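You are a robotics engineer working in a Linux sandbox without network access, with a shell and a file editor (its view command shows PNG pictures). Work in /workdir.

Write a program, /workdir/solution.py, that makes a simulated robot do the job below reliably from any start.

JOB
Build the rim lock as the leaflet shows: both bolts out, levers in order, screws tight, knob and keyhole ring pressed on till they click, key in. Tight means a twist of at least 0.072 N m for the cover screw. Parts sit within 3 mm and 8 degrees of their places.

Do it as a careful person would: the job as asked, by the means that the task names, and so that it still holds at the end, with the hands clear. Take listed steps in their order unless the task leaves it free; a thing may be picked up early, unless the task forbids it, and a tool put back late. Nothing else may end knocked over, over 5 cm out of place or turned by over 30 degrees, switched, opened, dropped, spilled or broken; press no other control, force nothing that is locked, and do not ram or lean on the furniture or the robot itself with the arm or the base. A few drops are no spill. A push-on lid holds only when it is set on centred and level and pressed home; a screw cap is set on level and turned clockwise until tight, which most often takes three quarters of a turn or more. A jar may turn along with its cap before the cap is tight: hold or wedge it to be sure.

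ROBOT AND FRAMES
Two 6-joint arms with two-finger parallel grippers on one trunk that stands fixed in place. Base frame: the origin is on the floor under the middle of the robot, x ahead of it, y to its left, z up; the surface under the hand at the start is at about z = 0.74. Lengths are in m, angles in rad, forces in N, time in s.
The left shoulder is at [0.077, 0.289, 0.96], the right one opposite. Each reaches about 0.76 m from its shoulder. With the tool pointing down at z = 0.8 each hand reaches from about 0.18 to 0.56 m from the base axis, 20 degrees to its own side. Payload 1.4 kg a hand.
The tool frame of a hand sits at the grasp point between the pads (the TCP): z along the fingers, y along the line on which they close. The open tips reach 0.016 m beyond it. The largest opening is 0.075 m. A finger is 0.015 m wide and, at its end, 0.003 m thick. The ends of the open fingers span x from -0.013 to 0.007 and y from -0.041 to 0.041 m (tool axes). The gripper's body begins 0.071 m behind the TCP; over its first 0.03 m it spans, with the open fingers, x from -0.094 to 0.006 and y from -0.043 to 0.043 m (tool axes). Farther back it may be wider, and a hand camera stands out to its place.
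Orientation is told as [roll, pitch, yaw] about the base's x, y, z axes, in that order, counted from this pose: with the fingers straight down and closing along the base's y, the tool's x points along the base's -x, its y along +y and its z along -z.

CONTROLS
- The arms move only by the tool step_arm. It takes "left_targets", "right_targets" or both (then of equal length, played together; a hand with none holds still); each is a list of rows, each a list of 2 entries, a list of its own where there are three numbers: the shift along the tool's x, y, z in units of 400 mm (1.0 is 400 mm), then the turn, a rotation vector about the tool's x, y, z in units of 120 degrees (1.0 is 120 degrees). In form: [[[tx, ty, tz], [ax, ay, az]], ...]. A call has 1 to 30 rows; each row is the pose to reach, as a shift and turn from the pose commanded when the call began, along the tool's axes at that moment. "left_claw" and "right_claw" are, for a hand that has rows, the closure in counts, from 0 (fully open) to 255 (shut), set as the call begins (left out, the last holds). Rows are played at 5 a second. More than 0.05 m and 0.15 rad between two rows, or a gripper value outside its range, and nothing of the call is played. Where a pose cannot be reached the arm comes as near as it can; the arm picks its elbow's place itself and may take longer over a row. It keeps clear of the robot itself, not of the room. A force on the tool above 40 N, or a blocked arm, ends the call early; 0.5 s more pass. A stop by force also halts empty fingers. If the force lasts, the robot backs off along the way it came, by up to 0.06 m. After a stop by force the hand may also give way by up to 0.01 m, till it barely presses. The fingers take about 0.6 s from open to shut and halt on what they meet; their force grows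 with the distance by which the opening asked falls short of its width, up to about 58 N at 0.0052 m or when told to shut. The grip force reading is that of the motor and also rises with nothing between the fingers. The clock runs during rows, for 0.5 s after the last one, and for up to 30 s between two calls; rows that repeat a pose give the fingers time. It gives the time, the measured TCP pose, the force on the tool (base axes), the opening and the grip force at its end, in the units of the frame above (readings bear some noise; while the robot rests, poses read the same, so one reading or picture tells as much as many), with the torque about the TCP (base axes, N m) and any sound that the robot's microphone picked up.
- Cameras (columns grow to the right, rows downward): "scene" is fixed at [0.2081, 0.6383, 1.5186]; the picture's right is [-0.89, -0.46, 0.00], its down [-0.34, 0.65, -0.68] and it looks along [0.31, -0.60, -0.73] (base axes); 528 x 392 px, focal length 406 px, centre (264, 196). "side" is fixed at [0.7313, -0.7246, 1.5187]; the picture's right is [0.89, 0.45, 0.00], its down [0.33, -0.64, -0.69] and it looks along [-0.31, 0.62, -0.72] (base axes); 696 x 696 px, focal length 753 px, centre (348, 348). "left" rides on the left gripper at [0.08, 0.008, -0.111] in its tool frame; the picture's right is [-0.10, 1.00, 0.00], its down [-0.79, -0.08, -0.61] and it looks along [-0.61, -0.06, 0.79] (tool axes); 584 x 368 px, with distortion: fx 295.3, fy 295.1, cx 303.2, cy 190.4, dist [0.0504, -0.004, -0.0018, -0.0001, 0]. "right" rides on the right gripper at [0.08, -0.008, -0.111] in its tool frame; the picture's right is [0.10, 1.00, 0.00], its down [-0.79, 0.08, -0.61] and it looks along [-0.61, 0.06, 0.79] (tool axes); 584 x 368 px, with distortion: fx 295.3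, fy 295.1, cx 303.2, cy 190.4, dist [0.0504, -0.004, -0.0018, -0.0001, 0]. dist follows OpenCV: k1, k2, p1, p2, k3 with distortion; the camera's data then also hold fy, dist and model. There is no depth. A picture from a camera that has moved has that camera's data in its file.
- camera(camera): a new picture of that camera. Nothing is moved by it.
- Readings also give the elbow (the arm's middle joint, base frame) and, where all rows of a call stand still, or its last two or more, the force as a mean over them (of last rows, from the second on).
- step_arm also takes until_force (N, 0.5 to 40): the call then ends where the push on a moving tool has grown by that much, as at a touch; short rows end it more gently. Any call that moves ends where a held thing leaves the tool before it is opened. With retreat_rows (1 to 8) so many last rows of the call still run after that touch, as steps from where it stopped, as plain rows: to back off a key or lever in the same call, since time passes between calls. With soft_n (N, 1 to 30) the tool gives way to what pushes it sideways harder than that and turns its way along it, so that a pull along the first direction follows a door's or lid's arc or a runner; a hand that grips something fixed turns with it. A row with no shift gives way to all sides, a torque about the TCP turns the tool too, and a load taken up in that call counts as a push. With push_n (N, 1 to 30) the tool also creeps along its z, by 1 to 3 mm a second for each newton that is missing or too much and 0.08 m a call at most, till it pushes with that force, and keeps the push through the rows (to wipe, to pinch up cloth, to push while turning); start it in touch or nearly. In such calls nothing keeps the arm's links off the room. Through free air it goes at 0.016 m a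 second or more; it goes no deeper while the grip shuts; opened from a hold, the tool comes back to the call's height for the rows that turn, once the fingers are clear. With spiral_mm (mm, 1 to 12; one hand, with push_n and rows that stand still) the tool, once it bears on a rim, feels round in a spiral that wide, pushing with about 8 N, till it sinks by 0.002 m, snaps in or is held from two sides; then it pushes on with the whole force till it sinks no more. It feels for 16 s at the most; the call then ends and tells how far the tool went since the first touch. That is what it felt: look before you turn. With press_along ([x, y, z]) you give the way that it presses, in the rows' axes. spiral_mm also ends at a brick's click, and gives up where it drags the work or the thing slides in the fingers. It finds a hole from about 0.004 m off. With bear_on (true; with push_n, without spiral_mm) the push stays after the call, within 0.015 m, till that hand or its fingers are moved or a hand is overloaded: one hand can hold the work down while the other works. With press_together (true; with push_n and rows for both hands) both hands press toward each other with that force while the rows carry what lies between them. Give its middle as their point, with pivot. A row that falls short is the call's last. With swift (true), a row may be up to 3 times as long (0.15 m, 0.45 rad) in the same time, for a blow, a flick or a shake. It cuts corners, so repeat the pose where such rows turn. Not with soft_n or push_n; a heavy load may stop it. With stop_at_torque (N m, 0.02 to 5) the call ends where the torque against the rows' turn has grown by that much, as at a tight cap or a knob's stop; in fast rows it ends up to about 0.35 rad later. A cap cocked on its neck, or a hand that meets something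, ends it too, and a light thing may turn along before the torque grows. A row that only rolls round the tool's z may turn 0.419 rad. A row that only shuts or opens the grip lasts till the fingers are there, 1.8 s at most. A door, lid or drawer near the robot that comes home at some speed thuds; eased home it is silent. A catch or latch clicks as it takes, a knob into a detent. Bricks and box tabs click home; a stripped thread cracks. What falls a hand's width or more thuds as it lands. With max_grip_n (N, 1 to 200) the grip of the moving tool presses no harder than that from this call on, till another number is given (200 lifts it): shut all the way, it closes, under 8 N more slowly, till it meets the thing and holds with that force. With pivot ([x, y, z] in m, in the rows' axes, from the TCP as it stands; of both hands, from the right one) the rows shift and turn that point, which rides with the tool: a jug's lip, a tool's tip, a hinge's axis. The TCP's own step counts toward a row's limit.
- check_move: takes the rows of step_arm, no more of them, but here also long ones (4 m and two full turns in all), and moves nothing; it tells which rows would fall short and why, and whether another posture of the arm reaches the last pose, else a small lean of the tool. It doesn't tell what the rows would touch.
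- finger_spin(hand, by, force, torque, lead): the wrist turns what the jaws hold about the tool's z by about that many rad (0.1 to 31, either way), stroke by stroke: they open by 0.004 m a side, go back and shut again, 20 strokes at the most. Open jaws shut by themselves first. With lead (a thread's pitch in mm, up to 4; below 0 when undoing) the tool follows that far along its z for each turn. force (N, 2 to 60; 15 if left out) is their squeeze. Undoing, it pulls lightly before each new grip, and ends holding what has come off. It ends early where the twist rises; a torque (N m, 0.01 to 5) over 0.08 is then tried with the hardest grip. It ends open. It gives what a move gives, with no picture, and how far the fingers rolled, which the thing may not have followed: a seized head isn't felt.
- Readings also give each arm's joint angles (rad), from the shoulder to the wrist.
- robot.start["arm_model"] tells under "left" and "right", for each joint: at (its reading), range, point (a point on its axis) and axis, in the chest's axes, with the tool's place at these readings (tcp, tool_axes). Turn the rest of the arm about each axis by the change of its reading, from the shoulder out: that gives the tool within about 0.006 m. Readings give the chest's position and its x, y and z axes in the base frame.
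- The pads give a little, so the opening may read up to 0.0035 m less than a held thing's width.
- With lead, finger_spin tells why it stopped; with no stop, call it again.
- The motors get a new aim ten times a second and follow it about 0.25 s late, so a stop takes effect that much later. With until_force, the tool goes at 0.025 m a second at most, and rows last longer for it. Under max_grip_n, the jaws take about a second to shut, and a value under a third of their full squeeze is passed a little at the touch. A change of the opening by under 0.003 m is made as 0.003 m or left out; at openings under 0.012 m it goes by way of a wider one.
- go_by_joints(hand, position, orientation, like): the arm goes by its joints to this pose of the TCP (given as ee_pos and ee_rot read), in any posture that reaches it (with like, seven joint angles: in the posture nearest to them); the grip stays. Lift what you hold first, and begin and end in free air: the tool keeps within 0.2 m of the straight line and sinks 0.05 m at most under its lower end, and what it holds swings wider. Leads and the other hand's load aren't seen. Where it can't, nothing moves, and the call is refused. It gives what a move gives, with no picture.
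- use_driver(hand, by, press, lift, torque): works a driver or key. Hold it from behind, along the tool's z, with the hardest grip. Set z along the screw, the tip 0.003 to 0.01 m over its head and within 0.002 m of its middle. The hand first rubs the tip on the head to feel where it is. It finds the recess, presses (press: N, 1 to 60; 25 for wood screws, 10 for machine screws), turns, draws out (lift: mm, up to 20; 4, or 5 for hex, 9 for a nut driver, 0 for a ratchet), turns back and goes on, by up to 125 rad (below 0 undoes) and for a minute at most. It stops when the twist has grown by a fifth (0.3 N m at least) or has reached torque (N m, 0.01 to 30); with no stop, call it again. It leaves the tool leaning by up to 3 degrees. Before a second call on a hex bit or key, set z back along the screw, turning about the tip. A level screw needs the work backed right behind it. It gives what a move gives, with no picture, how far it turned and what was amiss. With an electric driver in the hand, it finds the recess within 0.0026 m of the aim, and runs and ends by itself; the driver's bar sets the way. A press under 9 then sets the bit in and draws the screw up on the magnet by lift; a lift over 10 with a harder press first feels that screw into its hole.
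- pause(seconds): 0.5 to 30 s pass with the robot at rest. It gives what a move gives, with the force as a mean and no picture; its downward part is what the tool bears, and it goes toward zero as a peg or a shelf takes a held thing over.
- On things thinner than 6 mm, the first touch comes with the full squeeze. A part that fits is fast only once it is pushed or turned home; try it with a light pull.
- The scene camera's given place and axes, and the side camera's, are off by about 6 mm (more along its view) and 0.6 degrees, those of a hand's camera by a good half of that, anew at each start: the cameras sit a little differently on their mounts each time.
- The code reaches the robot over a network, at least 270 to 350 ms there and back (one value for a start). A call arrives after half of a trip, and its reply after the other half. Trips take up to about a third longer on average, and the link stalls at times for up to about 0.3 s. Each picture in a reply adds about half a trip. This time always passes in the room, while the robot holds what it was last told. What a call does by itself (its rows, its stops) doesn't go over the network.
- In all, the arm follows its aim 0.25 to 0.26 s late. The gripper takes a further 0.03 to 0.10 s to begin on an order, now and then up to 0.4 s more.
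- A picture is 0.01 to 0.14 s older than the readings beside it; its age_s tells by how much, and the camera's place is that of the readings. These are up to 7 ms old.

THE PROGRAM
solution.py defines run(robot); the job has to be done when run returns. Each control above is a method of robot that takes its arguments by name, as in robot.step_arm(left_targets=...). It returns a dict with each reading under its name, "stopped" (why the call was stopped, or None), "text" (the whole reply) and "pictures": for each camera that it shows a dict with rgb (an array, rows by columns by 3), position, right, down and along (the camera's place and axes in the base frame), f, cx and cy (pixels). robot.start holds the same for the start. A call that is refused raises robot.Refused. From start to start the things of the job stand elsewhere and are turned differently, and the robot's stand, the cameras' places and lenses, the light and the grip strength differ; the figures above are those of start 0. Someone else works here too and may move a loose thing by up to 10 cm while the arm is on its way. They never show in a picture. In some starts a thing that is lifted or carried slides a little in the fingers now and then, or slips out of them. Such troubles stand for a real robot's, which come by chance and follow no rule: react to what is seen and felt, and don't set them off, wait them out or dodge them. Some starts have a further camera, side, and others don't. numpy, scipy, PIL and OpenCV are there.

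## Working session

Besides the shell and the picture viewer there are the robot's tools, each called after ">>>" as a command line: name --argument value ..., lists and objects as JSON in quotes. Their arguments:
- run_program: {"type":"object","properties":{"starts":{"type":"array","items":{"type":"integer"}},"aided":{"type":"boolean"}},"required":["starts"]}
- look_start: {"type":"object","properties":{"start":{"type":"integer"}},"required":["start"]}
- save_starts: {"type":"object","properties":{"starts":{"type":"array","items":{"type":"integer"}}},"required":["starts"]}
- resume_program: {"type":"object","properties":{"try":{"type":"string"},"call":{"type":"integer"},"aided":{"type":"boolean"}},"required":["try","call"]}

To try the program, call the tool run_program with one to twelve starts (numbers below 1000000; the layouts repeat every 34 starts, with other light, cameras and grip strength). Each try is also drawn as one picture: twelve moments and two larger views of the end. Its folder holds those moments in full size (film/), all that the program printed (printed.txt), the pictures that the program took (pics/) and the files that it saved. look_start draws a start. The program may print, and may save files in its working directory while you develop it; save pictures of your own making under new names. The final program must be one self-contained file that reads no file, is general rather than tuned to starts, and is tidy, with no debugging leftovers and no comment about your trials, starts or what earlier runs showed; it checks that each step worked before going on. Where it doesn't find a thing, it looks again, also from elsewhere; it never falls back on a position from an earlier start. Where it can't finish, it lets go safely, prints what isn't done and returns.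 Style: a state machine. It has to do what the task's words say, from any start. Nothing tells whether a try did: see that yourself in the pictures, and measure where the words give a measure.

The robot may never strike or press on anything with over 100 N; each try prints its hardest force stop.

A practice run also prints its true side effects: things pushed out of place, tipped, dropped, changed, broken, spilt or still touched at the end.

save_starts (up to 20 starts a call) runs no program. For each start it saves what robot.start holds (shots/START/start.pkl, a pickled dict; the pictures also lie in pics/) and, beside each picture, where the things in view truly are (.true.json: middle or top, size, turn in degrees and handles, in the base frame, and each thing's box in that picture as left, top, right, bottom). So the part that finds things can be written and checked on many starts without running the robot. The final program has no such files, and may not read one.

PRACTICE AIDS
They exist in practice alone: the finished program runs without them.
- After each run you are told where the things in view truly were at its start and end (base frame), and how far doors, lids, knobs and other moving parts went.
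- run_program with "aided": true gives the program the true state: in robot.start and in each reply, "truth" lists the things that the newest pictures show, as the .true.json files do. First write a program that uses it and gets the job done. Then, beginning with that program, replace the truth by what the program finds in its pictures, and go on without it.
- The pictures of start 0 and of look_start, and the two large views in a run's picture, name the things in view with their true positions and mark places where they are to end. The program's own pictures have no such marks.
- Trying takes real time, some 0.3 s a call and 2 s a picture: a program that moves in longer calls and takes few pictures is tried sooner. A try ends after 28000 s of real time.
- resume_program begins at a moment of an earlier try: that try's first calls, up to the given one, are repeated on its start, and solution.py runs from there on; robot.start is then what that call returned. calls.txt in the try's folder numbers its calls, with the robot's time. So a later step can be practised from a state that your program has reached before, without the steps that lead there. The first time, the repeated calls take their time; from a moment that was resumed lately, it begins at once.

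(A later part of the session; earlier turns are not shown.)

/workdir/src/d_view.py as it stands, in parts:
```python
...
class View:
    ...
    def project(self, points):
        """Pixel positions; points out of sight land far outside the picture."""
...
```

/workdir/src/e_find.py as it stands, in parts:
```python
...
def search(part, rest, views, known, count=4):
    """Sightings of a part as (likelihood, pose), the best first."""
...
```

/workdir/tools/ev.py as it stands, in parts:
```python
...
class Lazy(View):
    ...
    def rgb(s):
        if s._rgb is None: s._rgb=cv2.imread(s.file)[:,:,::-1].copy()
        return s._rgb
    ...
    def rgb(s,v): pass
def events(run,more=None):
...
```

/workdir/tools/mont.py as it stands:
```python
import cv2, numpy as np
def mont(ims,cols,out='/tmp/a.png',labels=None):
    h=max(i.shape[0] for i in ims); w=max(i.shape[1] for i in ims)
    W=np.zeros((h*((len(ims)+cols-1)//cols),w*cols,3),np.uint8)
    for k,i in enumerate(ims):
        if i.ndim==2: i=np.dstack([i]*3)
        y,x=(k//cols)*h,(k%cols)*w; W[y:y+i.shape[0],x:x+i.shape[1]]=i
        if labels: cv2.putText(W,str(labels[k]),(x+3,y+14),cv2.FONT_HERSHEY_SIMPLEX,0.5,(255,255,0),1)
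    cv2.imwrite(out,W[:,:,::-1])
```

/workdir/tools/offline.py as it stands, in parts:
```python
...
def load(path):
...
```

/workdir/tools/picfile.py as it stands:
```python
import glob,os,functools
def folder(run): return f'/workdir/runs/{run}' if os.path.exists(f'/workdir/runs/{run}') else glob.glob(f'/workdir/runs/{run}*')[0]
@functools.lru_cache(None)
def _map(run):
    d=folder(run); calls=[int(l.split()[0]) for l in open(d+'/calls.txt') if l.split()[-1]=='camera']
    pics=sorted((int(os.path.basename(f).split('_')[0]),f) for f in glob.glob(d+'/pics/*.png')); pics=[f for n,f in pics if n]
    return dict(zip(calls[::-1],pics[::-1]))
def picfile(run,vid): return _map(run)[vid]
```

```bash
cd /workdir && cat tools/lib.py | head -40; cat > /tmp/sp.py <<'E'
import sys; sys.path.insert(0,'/workdir/tools')
from ev import *
ims=[];labels=[]
for run in sorted(glob.glob('/workdir/runs/036_*')):
    run=os.path.basename(run)
    try: V,F=events(run)
    except Exception as e: print(run,e); continue
    fs=[f for f in F if f.name=='SPRING' and len(f.views)==1]
    print(run,[(f.views[0].vid,round(f.score,2),int(np.linalg.norm(f.views[0].eye-f.found[:3,3]))) for f in fs[:8]])
    for f in fs[2:5]:
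        v=f.views[0]; c=v.project(f.found[:3,3][None])[0].astype(int); r=42
        im=v.rgb[max(c[1]-r,0):c[1]+r,max(c[0]-r,0):c[0]+r]
        ims.append(cv2.resize(im,(260,260),interpolation=cv2.INTER_CUBIC)); labels.append('%s %d'%(run[-3:],v.vid))
mont(ims,6,labels=labels)
E
export OMP_NUM_THREADS=1; rm -f /tmp/a.png; timeout 200 python3 /tmp/sp.py
```

```text
import sys,pickle,time,glob,os
sys.path.insert(0,'/workdir/tools')
for _f in sorted(glob.glob('/workdir/src/*.py')): exec(compile(open(_f).read(),_f,'exec'))
from mont import mont
np.set_printoptions(precision=2,suppress=True,linewidth=200)
def draw(v,items,z=3,pad=12,others=(),box=None):
    U=[v.project(apply(T,v.visible_edges(S,T,others)[0])) for S,T in items]; A=np.vstack(U+[v.project(apply(items[0][1],items[0][0].centre[None]))])
    B=A if box is None else np.array(box); a=np.clip(B.min(0)-pad,0,[570,355]).astype(int); b=np.maximum(B.max(0)+pad,a+10).astype(int)
    im=v.rgb[a[1]:b[1],a[0]:b[0]]; im=(255*np.clip(im/max(np.percentile(im,97),1),0,1)**.8).astype(np.uint8)
    if z>10: z=min(8,z/max(im.shape[:2]))
    im=cv2.resize(im,None,fx=z,fy=z,interpolation=cv2.INTER_CUBIC)
    for u in ((A-a+.5)*z-.5).round().astype(int):
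        if 0<=u[0]<im.shape[1] and 0<=u[1]<im.shape[0]: im[u[1],u[0]]=(255,0,0)
    return im
036_start102 [(769, np.float64(0.27), 200), (773, np.float64(0.31), 191), (777, np.float64(0.31), 166), (784, np.float64(0.29), 152), (787, np.float64(0.29), 152), (790, np.float64(0.48), 155), (793, np.float64(0.49), 155)]
036_start103 []
036_start104 [(582, np.float64(0.24), 200), (588, np.float64(0.18), 185), (592, np.float64(0.23), 161), (599, np.float64(0.3), 150), (602, np.float64(0.27), 148), (605, np.float64(0.46), 148), (608, np.float64(0.54), 142), (636, np.float64(0.54), 141)]
036_start105 []
036_start106 []
036_start107 []
036_start108 []
036_start109 [(849, np.float64(0.01), 179), (875, np.float64(0.04), 180), (1024, np.float64(0.2), 191), (1028, np.float64(0.21), 166), (1059, np.float64(0.17), 191), (1088, np.float64(0.23), 192), (1095, np.float64(0.25), 164)]
036_start110 []
036_start111 []
036_start112 []
036_start113 [(918, np.float64(0.3), 232), (922, np.float64(0.29), 195), (926, np.float64(0.31), 170), (932, np.float64(0.35), 159), (935, np.float64(0.23), 159), (938, np.float64(0.54), 156), (941, np.float64(0.51), 156), (967, np.float64(0.52), 156)]
```

View /tmp/a.png

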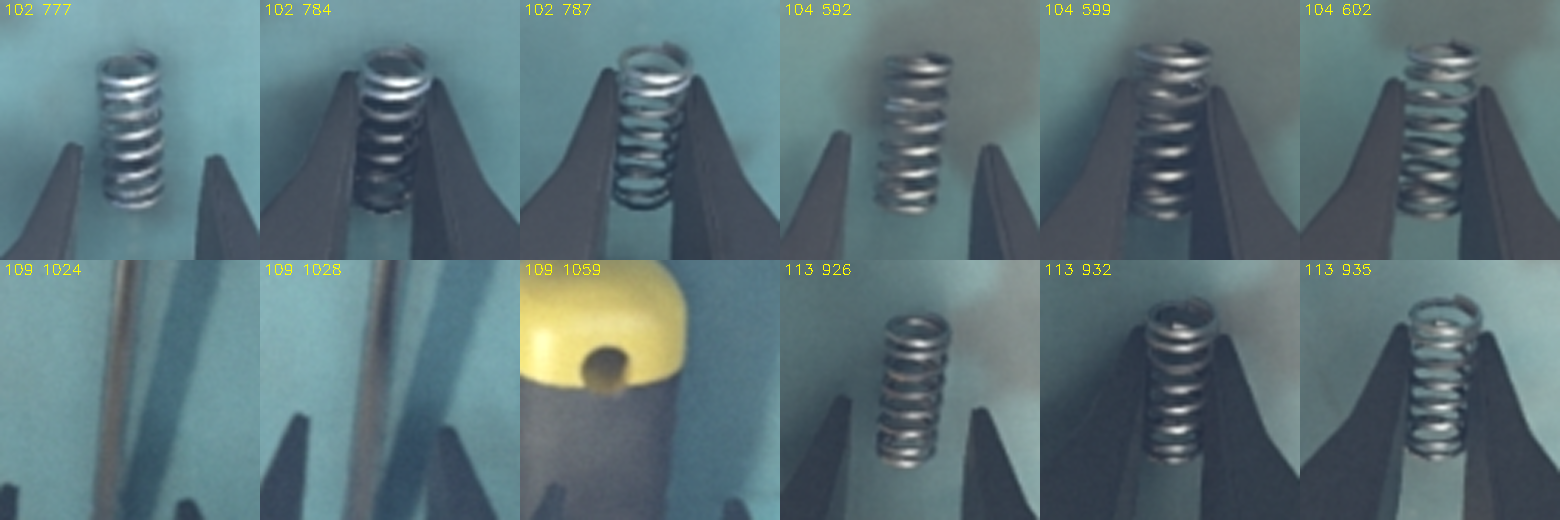

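```bash
cd /workdir && cat > tools/jumps.py <<'E'
import re,sys,glob,numpy as np
for f in sorted(glob.glob('/workdir/runs/%s*/log.txt'%sys.argv[1])):
    state=None; held=False; out=[]
    for l in open(f):
        m=re.search(r'== (\w+) (.*?) \(',l)
        if m:
            state,part=m.groups()
            if state in('pick','find','choose','check','examine'): held=False
        if re.search(r'opening \w+ 0.0 ->',l): held=True; n=0
        elif 'opening' in l and state in ('set_down','fit'): held=False
        m=re.search(r'track v\[(\d+)\] (\w+) score ([\d.]+) moved \[(.*?)\]\[(.*?)\]',l)
        if m and held and (m[2] not in('CASE','COVER') or part=='cover' and m[2]=='COVER'):
            s,a=(np.linalg.norm(np.array(x.split(),float)) for x in (m[4],m[5])); n+=1
            if s>2.5 or a>4: out.append('%s:%s#%d(%.2f %.1fmm %.0f°)'%(m[1],m[2][:6],n,float(m[3]),s,a))
    if out: print(f.split('/')[-2][-3:],' '.join(out))
E
python3 tools/jumps.py 036
```

```text
102 784:SPRING#1(0.29 3.0mm 7°) 790:SPRING#3(0.48 3.0mm 7°) 877:SCREW#1(0.32 1.6mm 11°) 1122:SCREW#3(0.66 7.4mm 7°) 1217:SCREW#1(0.34 2.8mm 7°) 1512:SPINDL#1(0.25 7.9mm 8°)
104 599:SPRING#1(0.30 6.6mm 12°) 608:SPRING#4(0.54 6.8mm 0°) 639:SPRING#6(0.50 6.2mm 2°) 666:SPRING#7(0.57 6.9mm 4°) 676:SPRING#8(0.18 3.5mm 1°) 732:SPRING#1(0.27 5.5mm 12°) 735:SPRING#2(0.29 9.0mm 2°) 738:SPRING#3(0.52 5.3mm 8°) 741:SPRING#4(0.40 7.9mm 2°) 771:SPRING#5(0.57 5.4mm 11°) 832:SPRING#9(0.32 5.2mm 13°) 889:SPRING#1(0.36 2.6mm 1°) 1156:SCREW#1(0.20 3.3mm 16°) 1159:SCREW#2(0.24 4.0mm 6°) 1163:SCREW#3(0.26 2.8mm 15°) 1252:SCREW#1(0.28 7.0mm 5°) 1259:SCREW#3(0.18 7.6mm 5°) 1264:SCREW#4(0.13 7.0mm 11°)
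109 347:LEVER#1(0.58 3.9mm 1°) 564:FOLLOW#1(0.66 2.9mm 7°)
113 932:SPRING#1(0.35 6.0mm 14°) 938:SPRING#3(0.54 6.4mm 2°) 941:SPRING#4(0.51 7.4mm 7°) 1033:SPRING#9(0.29 8.2mm 3°) 1054:SPRING#1(0.32 5.1mm 15°) 1060:SPRING#3(0.46 7.1mm 8°) 1063:SPRING#4(0.55 7.2mm 5°)
```

```bash
cd /workdir && export OMP_NUM_THREADS=1; awk '$1>=1128 && $1<=1335' runs/036_start104/log.txt | cut -c1-170 | grep -v "hop \|opening\|travel\|settled\|CASE\|COVER" | head -90; rm -f /tmp/a.png;  timeout 200 python3 tools/ev.py 036_start104 1146:SCREW 1156:SCREW 1159:SCREW 1163:SCREW 1252:SCREW 1259:SCREW 1264:SCREW 1184:all size=390 cols=4
```

```text
1135 2764.2    track v[1132, 1135] SCREW score 0.73 moved [-0.7 0.2 -0.1][-0.1 -0.2 0.0]
1135 2764.2    CONVINCING first screw score 0.73 agreement 0.73
1135 2764.2 == accept first screw (real 6525 s, cpu 301 s)
1135 2764.2 == next_part first screw (real 6525 s, cpu 301 s)
1135 2764.2 == examine second screw (real 6525 s, cpu 301 s)
1138 2771.2    track v[1138] SCREW score 0.25 moved [0.6 0.6 -0.0][0.0 0.0 -1.1]
1138 2771.2 == choose second screw (real 6532 s, cpu 301 s)
1138 2771.2    plan right cost 6.4 width 4.9 at [526.0 -427.9 744.0] tilt 7° relay to [280.4 -83.3 742.4]
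1138 2771.2 == pick second screw (real 6533 s, cpu 302 s)
1143 2785.9    track v[1143] SCREW score 0.33 moved [-0.2 -0.7 -0.1][-0.0 0.0 0.1]
1147 2792.7    track v[1147] SCREW score 0.33 moved [-0.0 0.1 -0.0][-0.0 0.0 -0.6]
1152 2802.9     landed in 5 [0.0 -0.4 0.3][0.1 -0.2 -0.1]
1156 2809.4    track v[1156] SCREW score 0.20 moved [-1.7 -2.1 -1.9][-2.3 4.8 -15.2]
1159 2814.2    track v[1159] SCREW score 0.24 moved [-0.9 -0.6 3.9][-2.4 5.0 -0.6]
1159 2814.2 == set_down second screw (real 6582 s, cpu 302 s)
1163 2825.4    track v[1163] SCREW score 0.26 moved [-1.2 2.5 0.1][7.0 1.8 13.0]
1167 2833.7      sink from [-1.1 -1.5 5.9] to [-0.7 -1.4 2.1] in 2 False
1172 2841.1    track v[1172] SCREW score 0.28 moved [-0.6 1.4 0.1][0.0 -0.0 0.7]
1172 2841.1 == choose second screw (real 6616 s, cpu 303 s)
1172 2841.1    plan left cost 2.5 width 8.8 at [279.1 -74.5 744.1] tilt 37° direct
1172 2841.1 == pick second screw (real 6617 s, cpu 303 s)
1179 2864.7    track v[1179] SCREW score 0.16 moved [-0.1 0.5 -0.1][-0.0 0.0 -5.8]
1184 2873.5    track v[1184] SCREW score 0.14 moved [-3.5 -5.8 -0.6][0.0 -0.0 2.3]
1184 2873.5 SETBACK pick second screw Setback('the second screw is not where it was')
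1184 2873.5 == recover second screw (real 6647 s, cpu 304 s)
1187 2879.4 == find second screw (real 6651 s, cpu 304 s)
1201 2920.5    suspects [278.0 -88.0] [240.0 -118.0] [280.0 -120.0] [402.0 -10.0] [310.0 -18.0] [334.0 38.0] last [279.1 -74.1 743.9]
1201 2920.5    EXAMINE [278.0 -88.0 752.0]
1207 2932.3    CONVINCING second screw score 0.25 agreement 0.34
1207 2932.3    fits 0.27 0.25 0.25 0.28 0.24 0.27 0.26 0.26 0.27 0.25 0.26 0.26 0.25 views [1194, 1197, 1201, 1204, 1207] -> True ('[279.5 -76.8 744.0]', '', 'up', array(
1207 2932.3 == choose second screw (real 6706 s, cpu 308 s)
1207 2932.3    plan right cost 2.6 width 8.8 at [279.5 -76.8 744.0] tilt 38° direct
1207 2932.3 == pick second screw (real 6707 s, cpu 309 s)
1212 2949.2    track v[1212] SCREW score 0.20 moved [-6.0 0.8 0.2][-0.1 0.0 -6.0]
1216 2956.1    track v[1216] SCREW score 0.08 moved [0.0 0.2 0.1][0.0 -0.0 -1.2]
1216 2956.1 SETBACK pick second screw Setback('the second screw is not where it was')
1216 2956.1 == recover second screw (real 6730 s, cpu 309 s)
1219 2962.1 == find second screw (real 6735 s, cpu 309 s)
1230 2989.9    suspects [278.0 -90.0] [240.0 -118.0] [280.0 -116.0] [316.0 86.0] [334.0 38.0] [282.0 -174.0] last [273.5 -76.0 744.2]
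1230 2989.9    EXAMINE [278.0 -90.0 752.0]
1236 3001.7    CONVINCING second screw score 0.24 agreement 0.60
1236 3001.7    fits 0.24 0.25 0.25 0.28 0.27 0.27 0.24 0.24 0.24 0.23 0.24 0.24 0.23 views [1223, 1226, 1230, 1233, 1236] -> True ('[282.2 -132.9 744.0]', '', 'up', array
1236 3001.7 == choose second screw (real 6782 s, cpu 312 s)
1236 3001.7    plan right cost 2.5 width 8.8 at [282.2 -132.9 744.0] tilt 47° direct
1236 3001.7 == pick second screw (real 6783 s, cpu 313 s)
1240 3015.0    track v[1240] SCREW score 0.25 moved [4.4 10.7 0.6][0.1 -0.0 6.3]
1244 3021.6    track v[1244] SCREW score 0.27 moved [-6.8 7.7 0.1][-0.0 0.0 10.1]
1248 3030.1     landed in 4 [1.3 -1.3 2.6][-0.2 -0.0 -0.6]
1252 3036.5    track v[1252] SCREW score 0.28 moved [-0.3 -6.9 1.1][-4.2 2.4 0.7]
1255 3041.4    track v[1255] SCREW score 0.48 moved [-0.5 -0.4 0.1][-0.4 0.8 -0.2]
1255 3041.4 == fit second screw (real 6830 s, cpu 314 s)
1259 3053.2    track v[1259] SCREW score 0.18 moved [-2.6 2.0 -6.9][2.5 3.0 3.0]
1260 3056.3 SETBACK fit second screw Setback('something is in the way of the right hand')
1260 3056.3 == recover second screw (real 6850 s, cpu 314 s)
1261 3058.6 == put_back second screw (real 6854 s, cpu 314 s)
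1261 3058.6 == set_down second screw (real 6854 s, cpu 315 s)
1264 3066.7    track v[1264] SCREW score 0.13 moved [-1.4 0.5 6.8][-10.3 1.5 -3.2]
1270 3079.0      sink from [-0.4 1.0 4.8] to [0.0 0.6 0.1] in 2 True
1275 3086.4    track v[1275] SCREW score 0.15 moved [-0.3 1.0 0.0][-0.2 0.2 -0.0]
1275 3086.4 == choose second screw (real 6900 s, cpu 315 s)
1275 3086.4    plan right cost 0.5 width 8.8 at [337.6 -349.0 749.1] tilt 3° direct
1275 3086.4 == pick second screw (real 6900 s, cpu 315 s)
1279 3094.9    track v[1279] SCREW score 0.25 moved [3.5 4.0 0.5][0.4 -4.1 -0.0]
1283 3101.4    track v[1283] SCREW score 0.22 moved [0.2 -0.7 -0.1][-0.8 -2.6 -0.1]
1286 3108.3     landed in 3 [0.4 0.6 -0.4][-0.0 0.1 0.4]
1288 3113.4 SETBACK pick second screw Setback('the fingers missed the second screw')
1288 3113.4 == recover second screw (real 6925 s, cpu 315 s)
1291 3118.7 == find second screw (real 6931 s, cpu 315 s)
1298 3133.9    suspects [336.0 -356.0] [342.0 -314.0] [332.0 -404.0] [324.0 -466.0] [546.0 -210.0] [538.0 -178.0] last [341.2 -345.7 749.5]
1298 3133.9    EXAMINE [336.0 -356.0 752.0]
1304 3147.0    CONVINCING second screw score 0.10 agreement 0.92
1304 3147.0    fits 0.04 0.10 0.05 0.14 0.20 0.15 0.08 0.08 0.04 0.08 0.10 0.10 0.08 views [1295, 1298, 1301, 1304] -> True ('[336.3 -418.2 744.0]', '', 'up', array([-0.7
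1304 3147.0 == choose second screw (real 6964 s, cpu 319 s)
1304 3147.0    plan right cost 4.0 width 8.8 at [336.3 -418.2 744.0] tilt 40° direct
1304 3147.0 == pick second screw (real 6965 s, cpu 319 s)
1309 3166.0    track v[1309] SCREW score 0.21 moved [-2.5 -7.3 0.0][-0.0 -0.0 5.9]
1313 3176.1       force [3.9 6.2 10.3]
1314 3178.4       force [2.7 6.9 11.3]
1314 3178.4 SETBACK pick second screw Setback('something is in the way of the right hand')
1314 3178.4 == recover second screw (real 6999 s, cpu 319 s)
1317 3183.2 == find second screw (real 7005 s, cpu 319 s)
1325 3202.8    suspects [338.0 -352.0] [330.0 -404.0] [322.0 -466.0] [546.0 -268.0] [742.0 -88.0] last [333.8 -425.5 744.1]
1325 3202.8    EXAMINE [338.0 -352.0 752.0]
1331 3216.2    CONVINCING second screw score 0.19 agreement 0.77
1331 3216.2    fits 0.17 0.23 0.24 0.24 0.23 0.24 0.21 0.21 0.17 0.19 0.19 0.20 0.19 views [1322, 1325, 1328, 1331] -> True ('[342.8 -403.4 744.0]', '', 'up', array([ 0.9
1331 3216.2 == choose second screw (real 7042 s, cpu 322 s)
1331 3216.2    plan right cost 3.6 width 8.8 at [342.8 -403.4 744.0] tilt 40° direct
1331 3216.2 == pick second screw (real 7042 s, cpu 323 s)
1335 3228.2    track v[1335] SCREW score 0.08 moved [-0.4 -0.4 -0.1][-0.0 0.0 2.1]
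1335 3228.2 SETBACK pick second screw Setback('the second screw is not where it was')Traceback (most recent call last):
  File "/workdir/tools/ev.py", line 49, in <module>
    show(sys.argv[1],[x for x in a if '=' not in x],**kw)
    ~~~~^^^^^^^^^^^^^^^^^^^^^^^^^^^^^^^^^^^^^^^^^^^^^^^^^
  File "/workdir/tools/ev.py", line 30, in show
    vid,*rest=str(p).split(':'); v=V[int(vid)]; fs=[f for f in F if v.vid in [u.vid for u in f.views]]
                                   ~^^^^^^^^^^
KeyError: 1146
```

```bash
cd /workdir && export OMP_NUM_THREADS=1; rm -f /tmp/a.png;  timeout 200 python3 tools/ev.py 036_start104 1147:SCREW 1156:SCREW 1159:SCREW 1163:SCREW 1172:SCREW 1179:220,30,420,230 1184:220,30,420,230 1212:220,30,420,230 1244:220,30,420,230 1252:SCREW 1259:220,30,420,230 1264:220,30,420,230 size=390 cols=4
```

```text
(no output)
```

View /tmp/a.png

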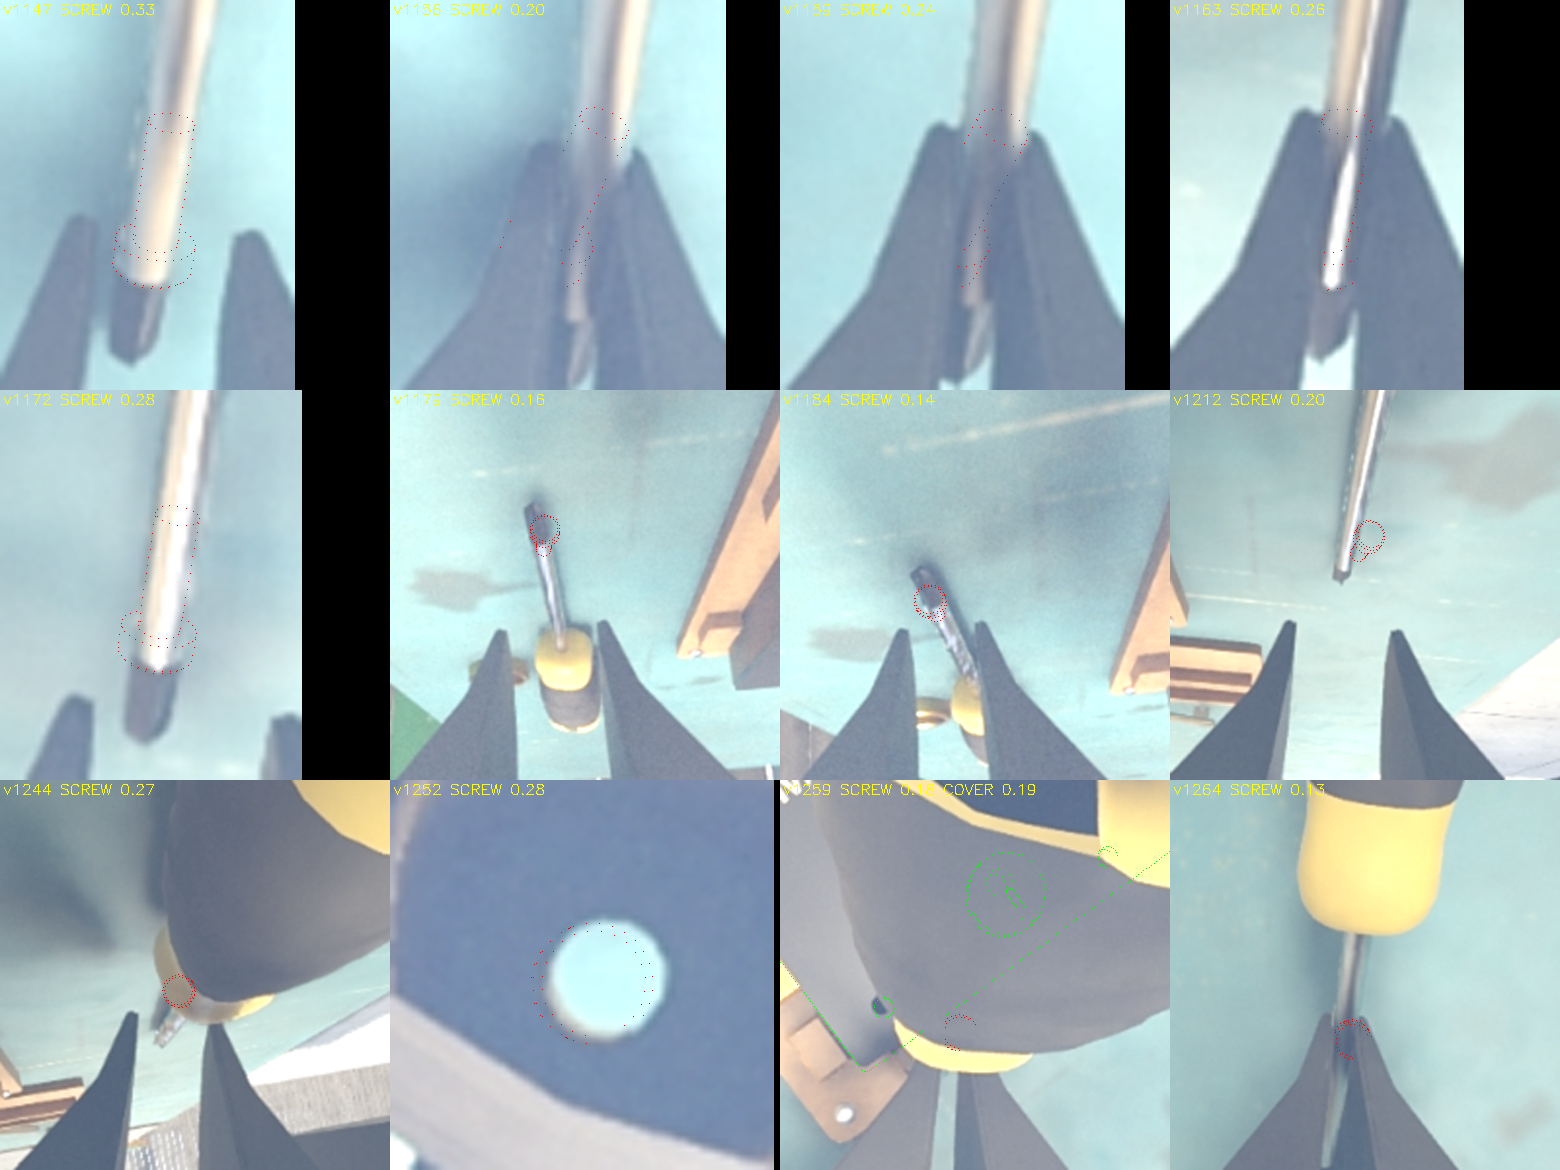

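```bash
cd /workdir && export OMP_NUM_THREADS=1; cat tools/truth.py | head -30; python3 - <<'E'
import json,glob,collections
S=collections.defaultdict(list)
for d in sorted(glob.glob('/workdir/shots/*'),key=lambda s:int(s.split('/')[-1]) if s.split('/')[-1].isdigit() else 0):
    seen={}
    for f in glob.glob(d+'/pics/*.true.json'):
        j=json.load(open(f)); j=j if isinstance(j,list) else j.get('things',j)
        for t in j: seen[t['name']]=t
    for n,t in seen.items(): S[n].append((d.split('/')[-1],t))
for n,l in S.items(): print(n,len(l),l[0][1] if 'driver' in n or 'rest' in n or 'box' in n else '')
for n in S:
    if 'driver' in n or 'cover rest' in n:
        print(n,collections.Counter(str(t.get('size')) for _,t in S[n]))
E
rm -f /tmp/a.png; awk '$1>=880 && $1<=1052' runs/036_start105/log.txt | cut -c1-170 | grep -v "hop \|opening\|travel\|settled\|CASE\|COVER" | head -50
```

```text
import json,glob,sys,os
def truth(n):
    T={}
    for f in sorted(glob.glob(f'/workdir/shots/{n}/pics/*.true.json')):
        for t in json.load(open(f))['things']:
            k=(t['name'],tuple(t.get('centre',t.get('top',[]))))
            T.setdefault(k,dict(t,cams=[]))['cams'].append(os.path.basename(f).split('_')[1].split('.')[0])
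    return list(T.values())
if __name__=='__main__':
    for n in sys.argv[1:]:
        print('start',n)
        for t in sorted(truth(n),key=lambda t:t['name']):
            print('  ',{k:v for k,v in t.items() if k!='box'})
brass deadbolt 34 
red lock lever 34 
yellow lock lever 34 
green lock lever 34 
blue lock lever 34 
white lock lever 34 
bevelled brass bolt 34 
latch spring 32 
brass follower 34 
black lock cover 34 
square spindle 34 
brass knob rose 34 
long bit key 34 
cover screw 34 
white china knob 34 
brass keyhole ring 3 
 883 1986.9    track v[883] LATCH score 0.76 moved [0.0 0.1 -0.4][0.7 0.1 0.4]
 889 1997.0      sink from [-0.2 0.7 23.9] to [0.5 -0.1 0.2] in 5 True
 889 1997.0     FEEL latch True calls 5 [0.5 -0.1 0.2][-0.3 0.0 0.3]
 892 2002.7 == fasten latch (real 5454 s, cpu 273 s)
 892 2002.7 == check latch (real 5454 s, cpu 273 s)
 899 2015.5    track v[896, 899] LATCH score 0.70 moved [-0.5 -0.8 0.2][-0.2 -1.0 -0.8]
 899 2015.5    CONVINCING latch score 0.70 agreement 0.94
 899 2015.5 == accept latch (real 5468 s, cpu 274 s)
 899 2015.5 == next_part latch (real 5468 s, cpu 274 s)
 899 2015.5 == examine follower (real 5468 s, cpu 274 s)
 899 2015.5 == choose follower (real 5468 s, cpu 274 s)
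 899 2015.5    plan right cost 0.7 width 17.8 at [482.2 -437.2 748.9] tilt 0° direct
 899 2015.5 == pick follower (real 5468 s, cpu 274 s)
 903 2025.7    track v[903] FOLLOWER score 0.26 moved [-1.3 1.2 0.2][-0.6 0.4 8.3]
 903 2025.7 SETBACK pick follower Setback('the follower is not where it was')
 903 2025.7 == recover follower (real 5477 s, cpu 275 s)
 906 2031.3 == find follower (real 5482 s, cpu 275 s)
 914 2051.4    suspects [482.0 -438.0] [194.0 -296.0] last [482.2 -437.2 748.9]
 914 2051.4    EXAMINE [482.0 -438.0 752.0]
 921 2069.4    CONVINCING follower score 0.31 agreement 0.86
 921 2069.4    fits 0.31 0.32 0.20 0.25 0.28 0.26 0.32 0.21 0.24 0.10 0.32 0.31 0.19 views [910, 914, 918, 921] -> True ('[483.2 -437.5 750.0]', 'tumbled', 'up', array([ 
 921 2069.4 == choose follower (real 5520 s, cpu 279 s)
 921 2069.4    plan right cost 12.1 width 17.8 at [483.2 -437.5 750.0] tilt 14° handover
 921 2069.4 == pick follower (real 5521 s, cpu 280 s)
 926 2090.3    track v[926] FOLLOWER score 0.30 moved [-0.7 2.1 -0.5][2.3 -1.9 2.4]
 930 2097.0    track v[930] FOLLOWER score 0.27 moved [0.8 0.0 -0.8][1.5 -2.5 2.8]
 932 2101.8     landed in 2 [0.3 -0.5 -0.1][-0.3 0.4 0.2]
 935 2105.3    track v[935] FOLLOWER score 0.23 moved [-0.4 1.0 -0.1][0.0 -0.1 2.6]
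 938 2110.0 SETBACK pick follower Setback('the follower is not in the fingers as it should be')
 938 2110.0 == recover follower (real 5562 s, cpu 280 s)
 942 2117.7 == find follower (real 5572 s, cpu 280 s)
 950 2139.4    suspects [490.0 -438.0] [492.0 -380.0] [548.0 -372.0] [554.0 -340.0] [456.0 -328.0] [194.0 -294.0] last [475.3 -435.9 782.2]
 950 2139.4    EXAMINE [490.0 -438.0 752.0]
 957 2157.3    CONVINCING follower score 0.23 agreement 0.94
 957 2157.3    fits 0.24 0.22 0.22 0.17 0.20 0.21 0.25 0.27 0.25 0.23 0.16 0.15 0.15 views [946, 950, 954, 957] -> True ('[495.9 -426.9 749.0]', '', 'up', array([0., 0., 
 957 2157.3 == choose follower (real 5612 s, cpu 284 s)
 957 2157.3    plan right cost 2.1 width 17.8 at [495.9 -426.9 749.0] tilt 8° direct
 957 2157.3 == pick follower (real 5612 s, cpu 285 s)
 963 2180.9    track v[963] FOLLOWER score 0.20 moved [-6.3 -3.3 -0.3][-0.2 -0.3 0.8]
 963 2180.9 SETBACK pick follower Setback('the follower is not where it was')
 963 2180.9 == recover follower (real 5634 s, cpu 285 s)
 966 2186.7 == find follower (real 5638 s, cpu 285 s)
 974 2209.1    suspects [492.0 -380.0] [490.0 -438.0] [550.0 -372.0] [554.0 -340.0] [456.0 -330.0] [194.0 -294.0] last [495.9 -426.9 749.0]
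 974 2209.1    EXAMINE [492.0 -380.0 752.0]
 980 2222.2    CONVINCING follower score 0.21 agreement 0.91
 980 2222.2    fits 0.20 0.22 0.20 0.17 0.11 0.15 0.19 0.12 0.14 0.13 0.21 0.15 0.12 views [970, 974, 977, 980] -> True ('[495.9 -427.7 750.5]', 'tumbled', 'up', array([0
 980 2222.2 == choose follower (real 5674 s, cpu 289 s)
 980 2222.2    plan right cost 2.0 width 17.8 at [495.9 -427.7 750.5] tilt 15° direct
 980 2222.2 == pick follower (real 5675 s, cpu 289 s)
 986 2248.5    track v[986] FOLLOWER score 0.27 moved [1.2 0.6 -0.3][1.6 1.7 -1.6]
```

```bash
cd /workdir && export OMP_NUM_THREADS=1; python3 tools/truth.py 3 | cut -c1-170; timeout 200 python3 tools/ev.py 036_start105 903:all 903:FOLLOWER 918:all 930:all 935:all 963:all size=520 cols=3
```

```text
start 3
   {'name': 'bevelled brass bolt', 'centre': [0.262, -0.28, 0.748], 'size': [0.145, 0.02, 0.016], 'yaw': 9.0, 'tilt': 0, 'foot_top_z': [0.74, 0.756], 'cams': ['left', 'ri
   {'name': 'black lock cover', 'centre': [0.534, -0.311, 0.761], 'size': [0.15, 0.112, 0.014], 'yaw': 175.0, 'tilt': 0, 'foot_top_z': [0.754, 0.769], 'cams': ['left', 'r
   {'name': 'blue lock lever', 'centre': [0.445, 0.04, 0.755], 'size': [0.073, 0.028, 0.003], 'yaw': -90.0, 'tilt': 0, 'foot_top_z': [0.754, 0.757], 'cams': ['left', 'rig
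   {'name': 'brass deadbolt', 'centre': [0.269, -0.391, 0.749], 'size': [0.116, 0.024, 0.019], 'yaw': 41.0, 'tilt': 0, 'foot_top_z': [0.74, 0.759], 'cams': ['left', 'righ
   {'name': 'brass follower', 'centre': [0.434, -0.474, 0.749], 'size': [0.018, 0.04, 0.018], 'yaw': 102.0, 'tilt': 0, 'foot_top_z': [0.74, 0.758], 'cams': ['left', 'righ
   {'name': 'brass knob rose', 'centre': [0.293, -0.113, 0.744], 'size': [0.046, 0.046, 0.008], 'yaw': -136.0, 'tilt': 0, 'foot_top_z': [0.74, 0.748], 'cams': ['left', 'r
   {'name': 'cover screw', 'centre': [0.264, 0.068, 0.743], 'size': [0.009, 0.009, 0.018], 'yaw': 124.0, 'tilt': 80, 'foot_top_z': [0.736, 0.751], 'cams': ['left', 'right
   {'name': 'cover screw', 'centre': [0.646, 0.178, 0.744], 'size': [0.009, 0.009, 0.018], 'yaw': 65.0, 'tilt': 79, 'foot_top_z': [0.737, 0.75], 'cams': ['left', 'right',
   {'name': 'green lock lever', 'centre': [0.561, 0.04, 0.755], 'size': [0.073, 0.028, 0.003], 'yaw': -90.0, 'tilt': 0, 'foot_top_z': [0.754, 0.757], 'cams': ['left', 'ri
   {'name': 'latch spring', 'centre': [0.264, -0.194, 0.746], 'size': [0.027, 0.012, 0.012], 'yaw': -27.0, 'tilt': 0, 'foot_top_z': [0.74, 0.752], 'cams': ['left', 'right
   {'name': 'long bit key', 'centre': [0.561, -0.067, 0.743], 'size': [0.032, 0.014, 0.085], 'yaw': -4.0, 'tilt': 97, 'foot_top_z': [0.731, 0.755], 'cams': ['left', 'righ
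   {'name': 'red lock lever', 'centre': [0.503, 0.04, 0.755], 'size': [0.073, 0.028, 0.003], 'yaw': -90.0, 'tilt': 0, 'foot_top_z': [0.754, 0.757], 'cams': ['left', 'righ
   {'name': 'square spindle', 'centre': [0.419, 0.213, 0.771], 'size': [0.008, 0.008, 0.054], 'yaw': -124.0, 'tilt': 0, 'foot_top_z': [0.744, 0.798], 'cams': ['left', 'ri
   {'name': 'white china knob', 'centre': [0.286, 0.333, 0.764], 'size': [0.049, 0.049, 0.048], 'yaw': -150.0, 'tilt': 0, 'foot_top_z': [0.74, 0.788], 'cams': ['left', 'r
   {'name': 'white lock lever', 'centre': [0.387, 0.04, 0.755], 'size': [0.073, 0.028, 0.003], 'yaw': -90.0, 'tilt': 0, 'foot_top_z': [0.754, 0.757], 'cams': ['left', 'ri
   {'name': 'yellow lock lever', 'centre': [0.329, 0.04, 0.755], 'size': [0.073, 0.028, 0.003], 'yaw': -90.0, 'tilt': 0, 'foot_top_z': [0.754, 0.757], 'cams': ['left', 'r
```

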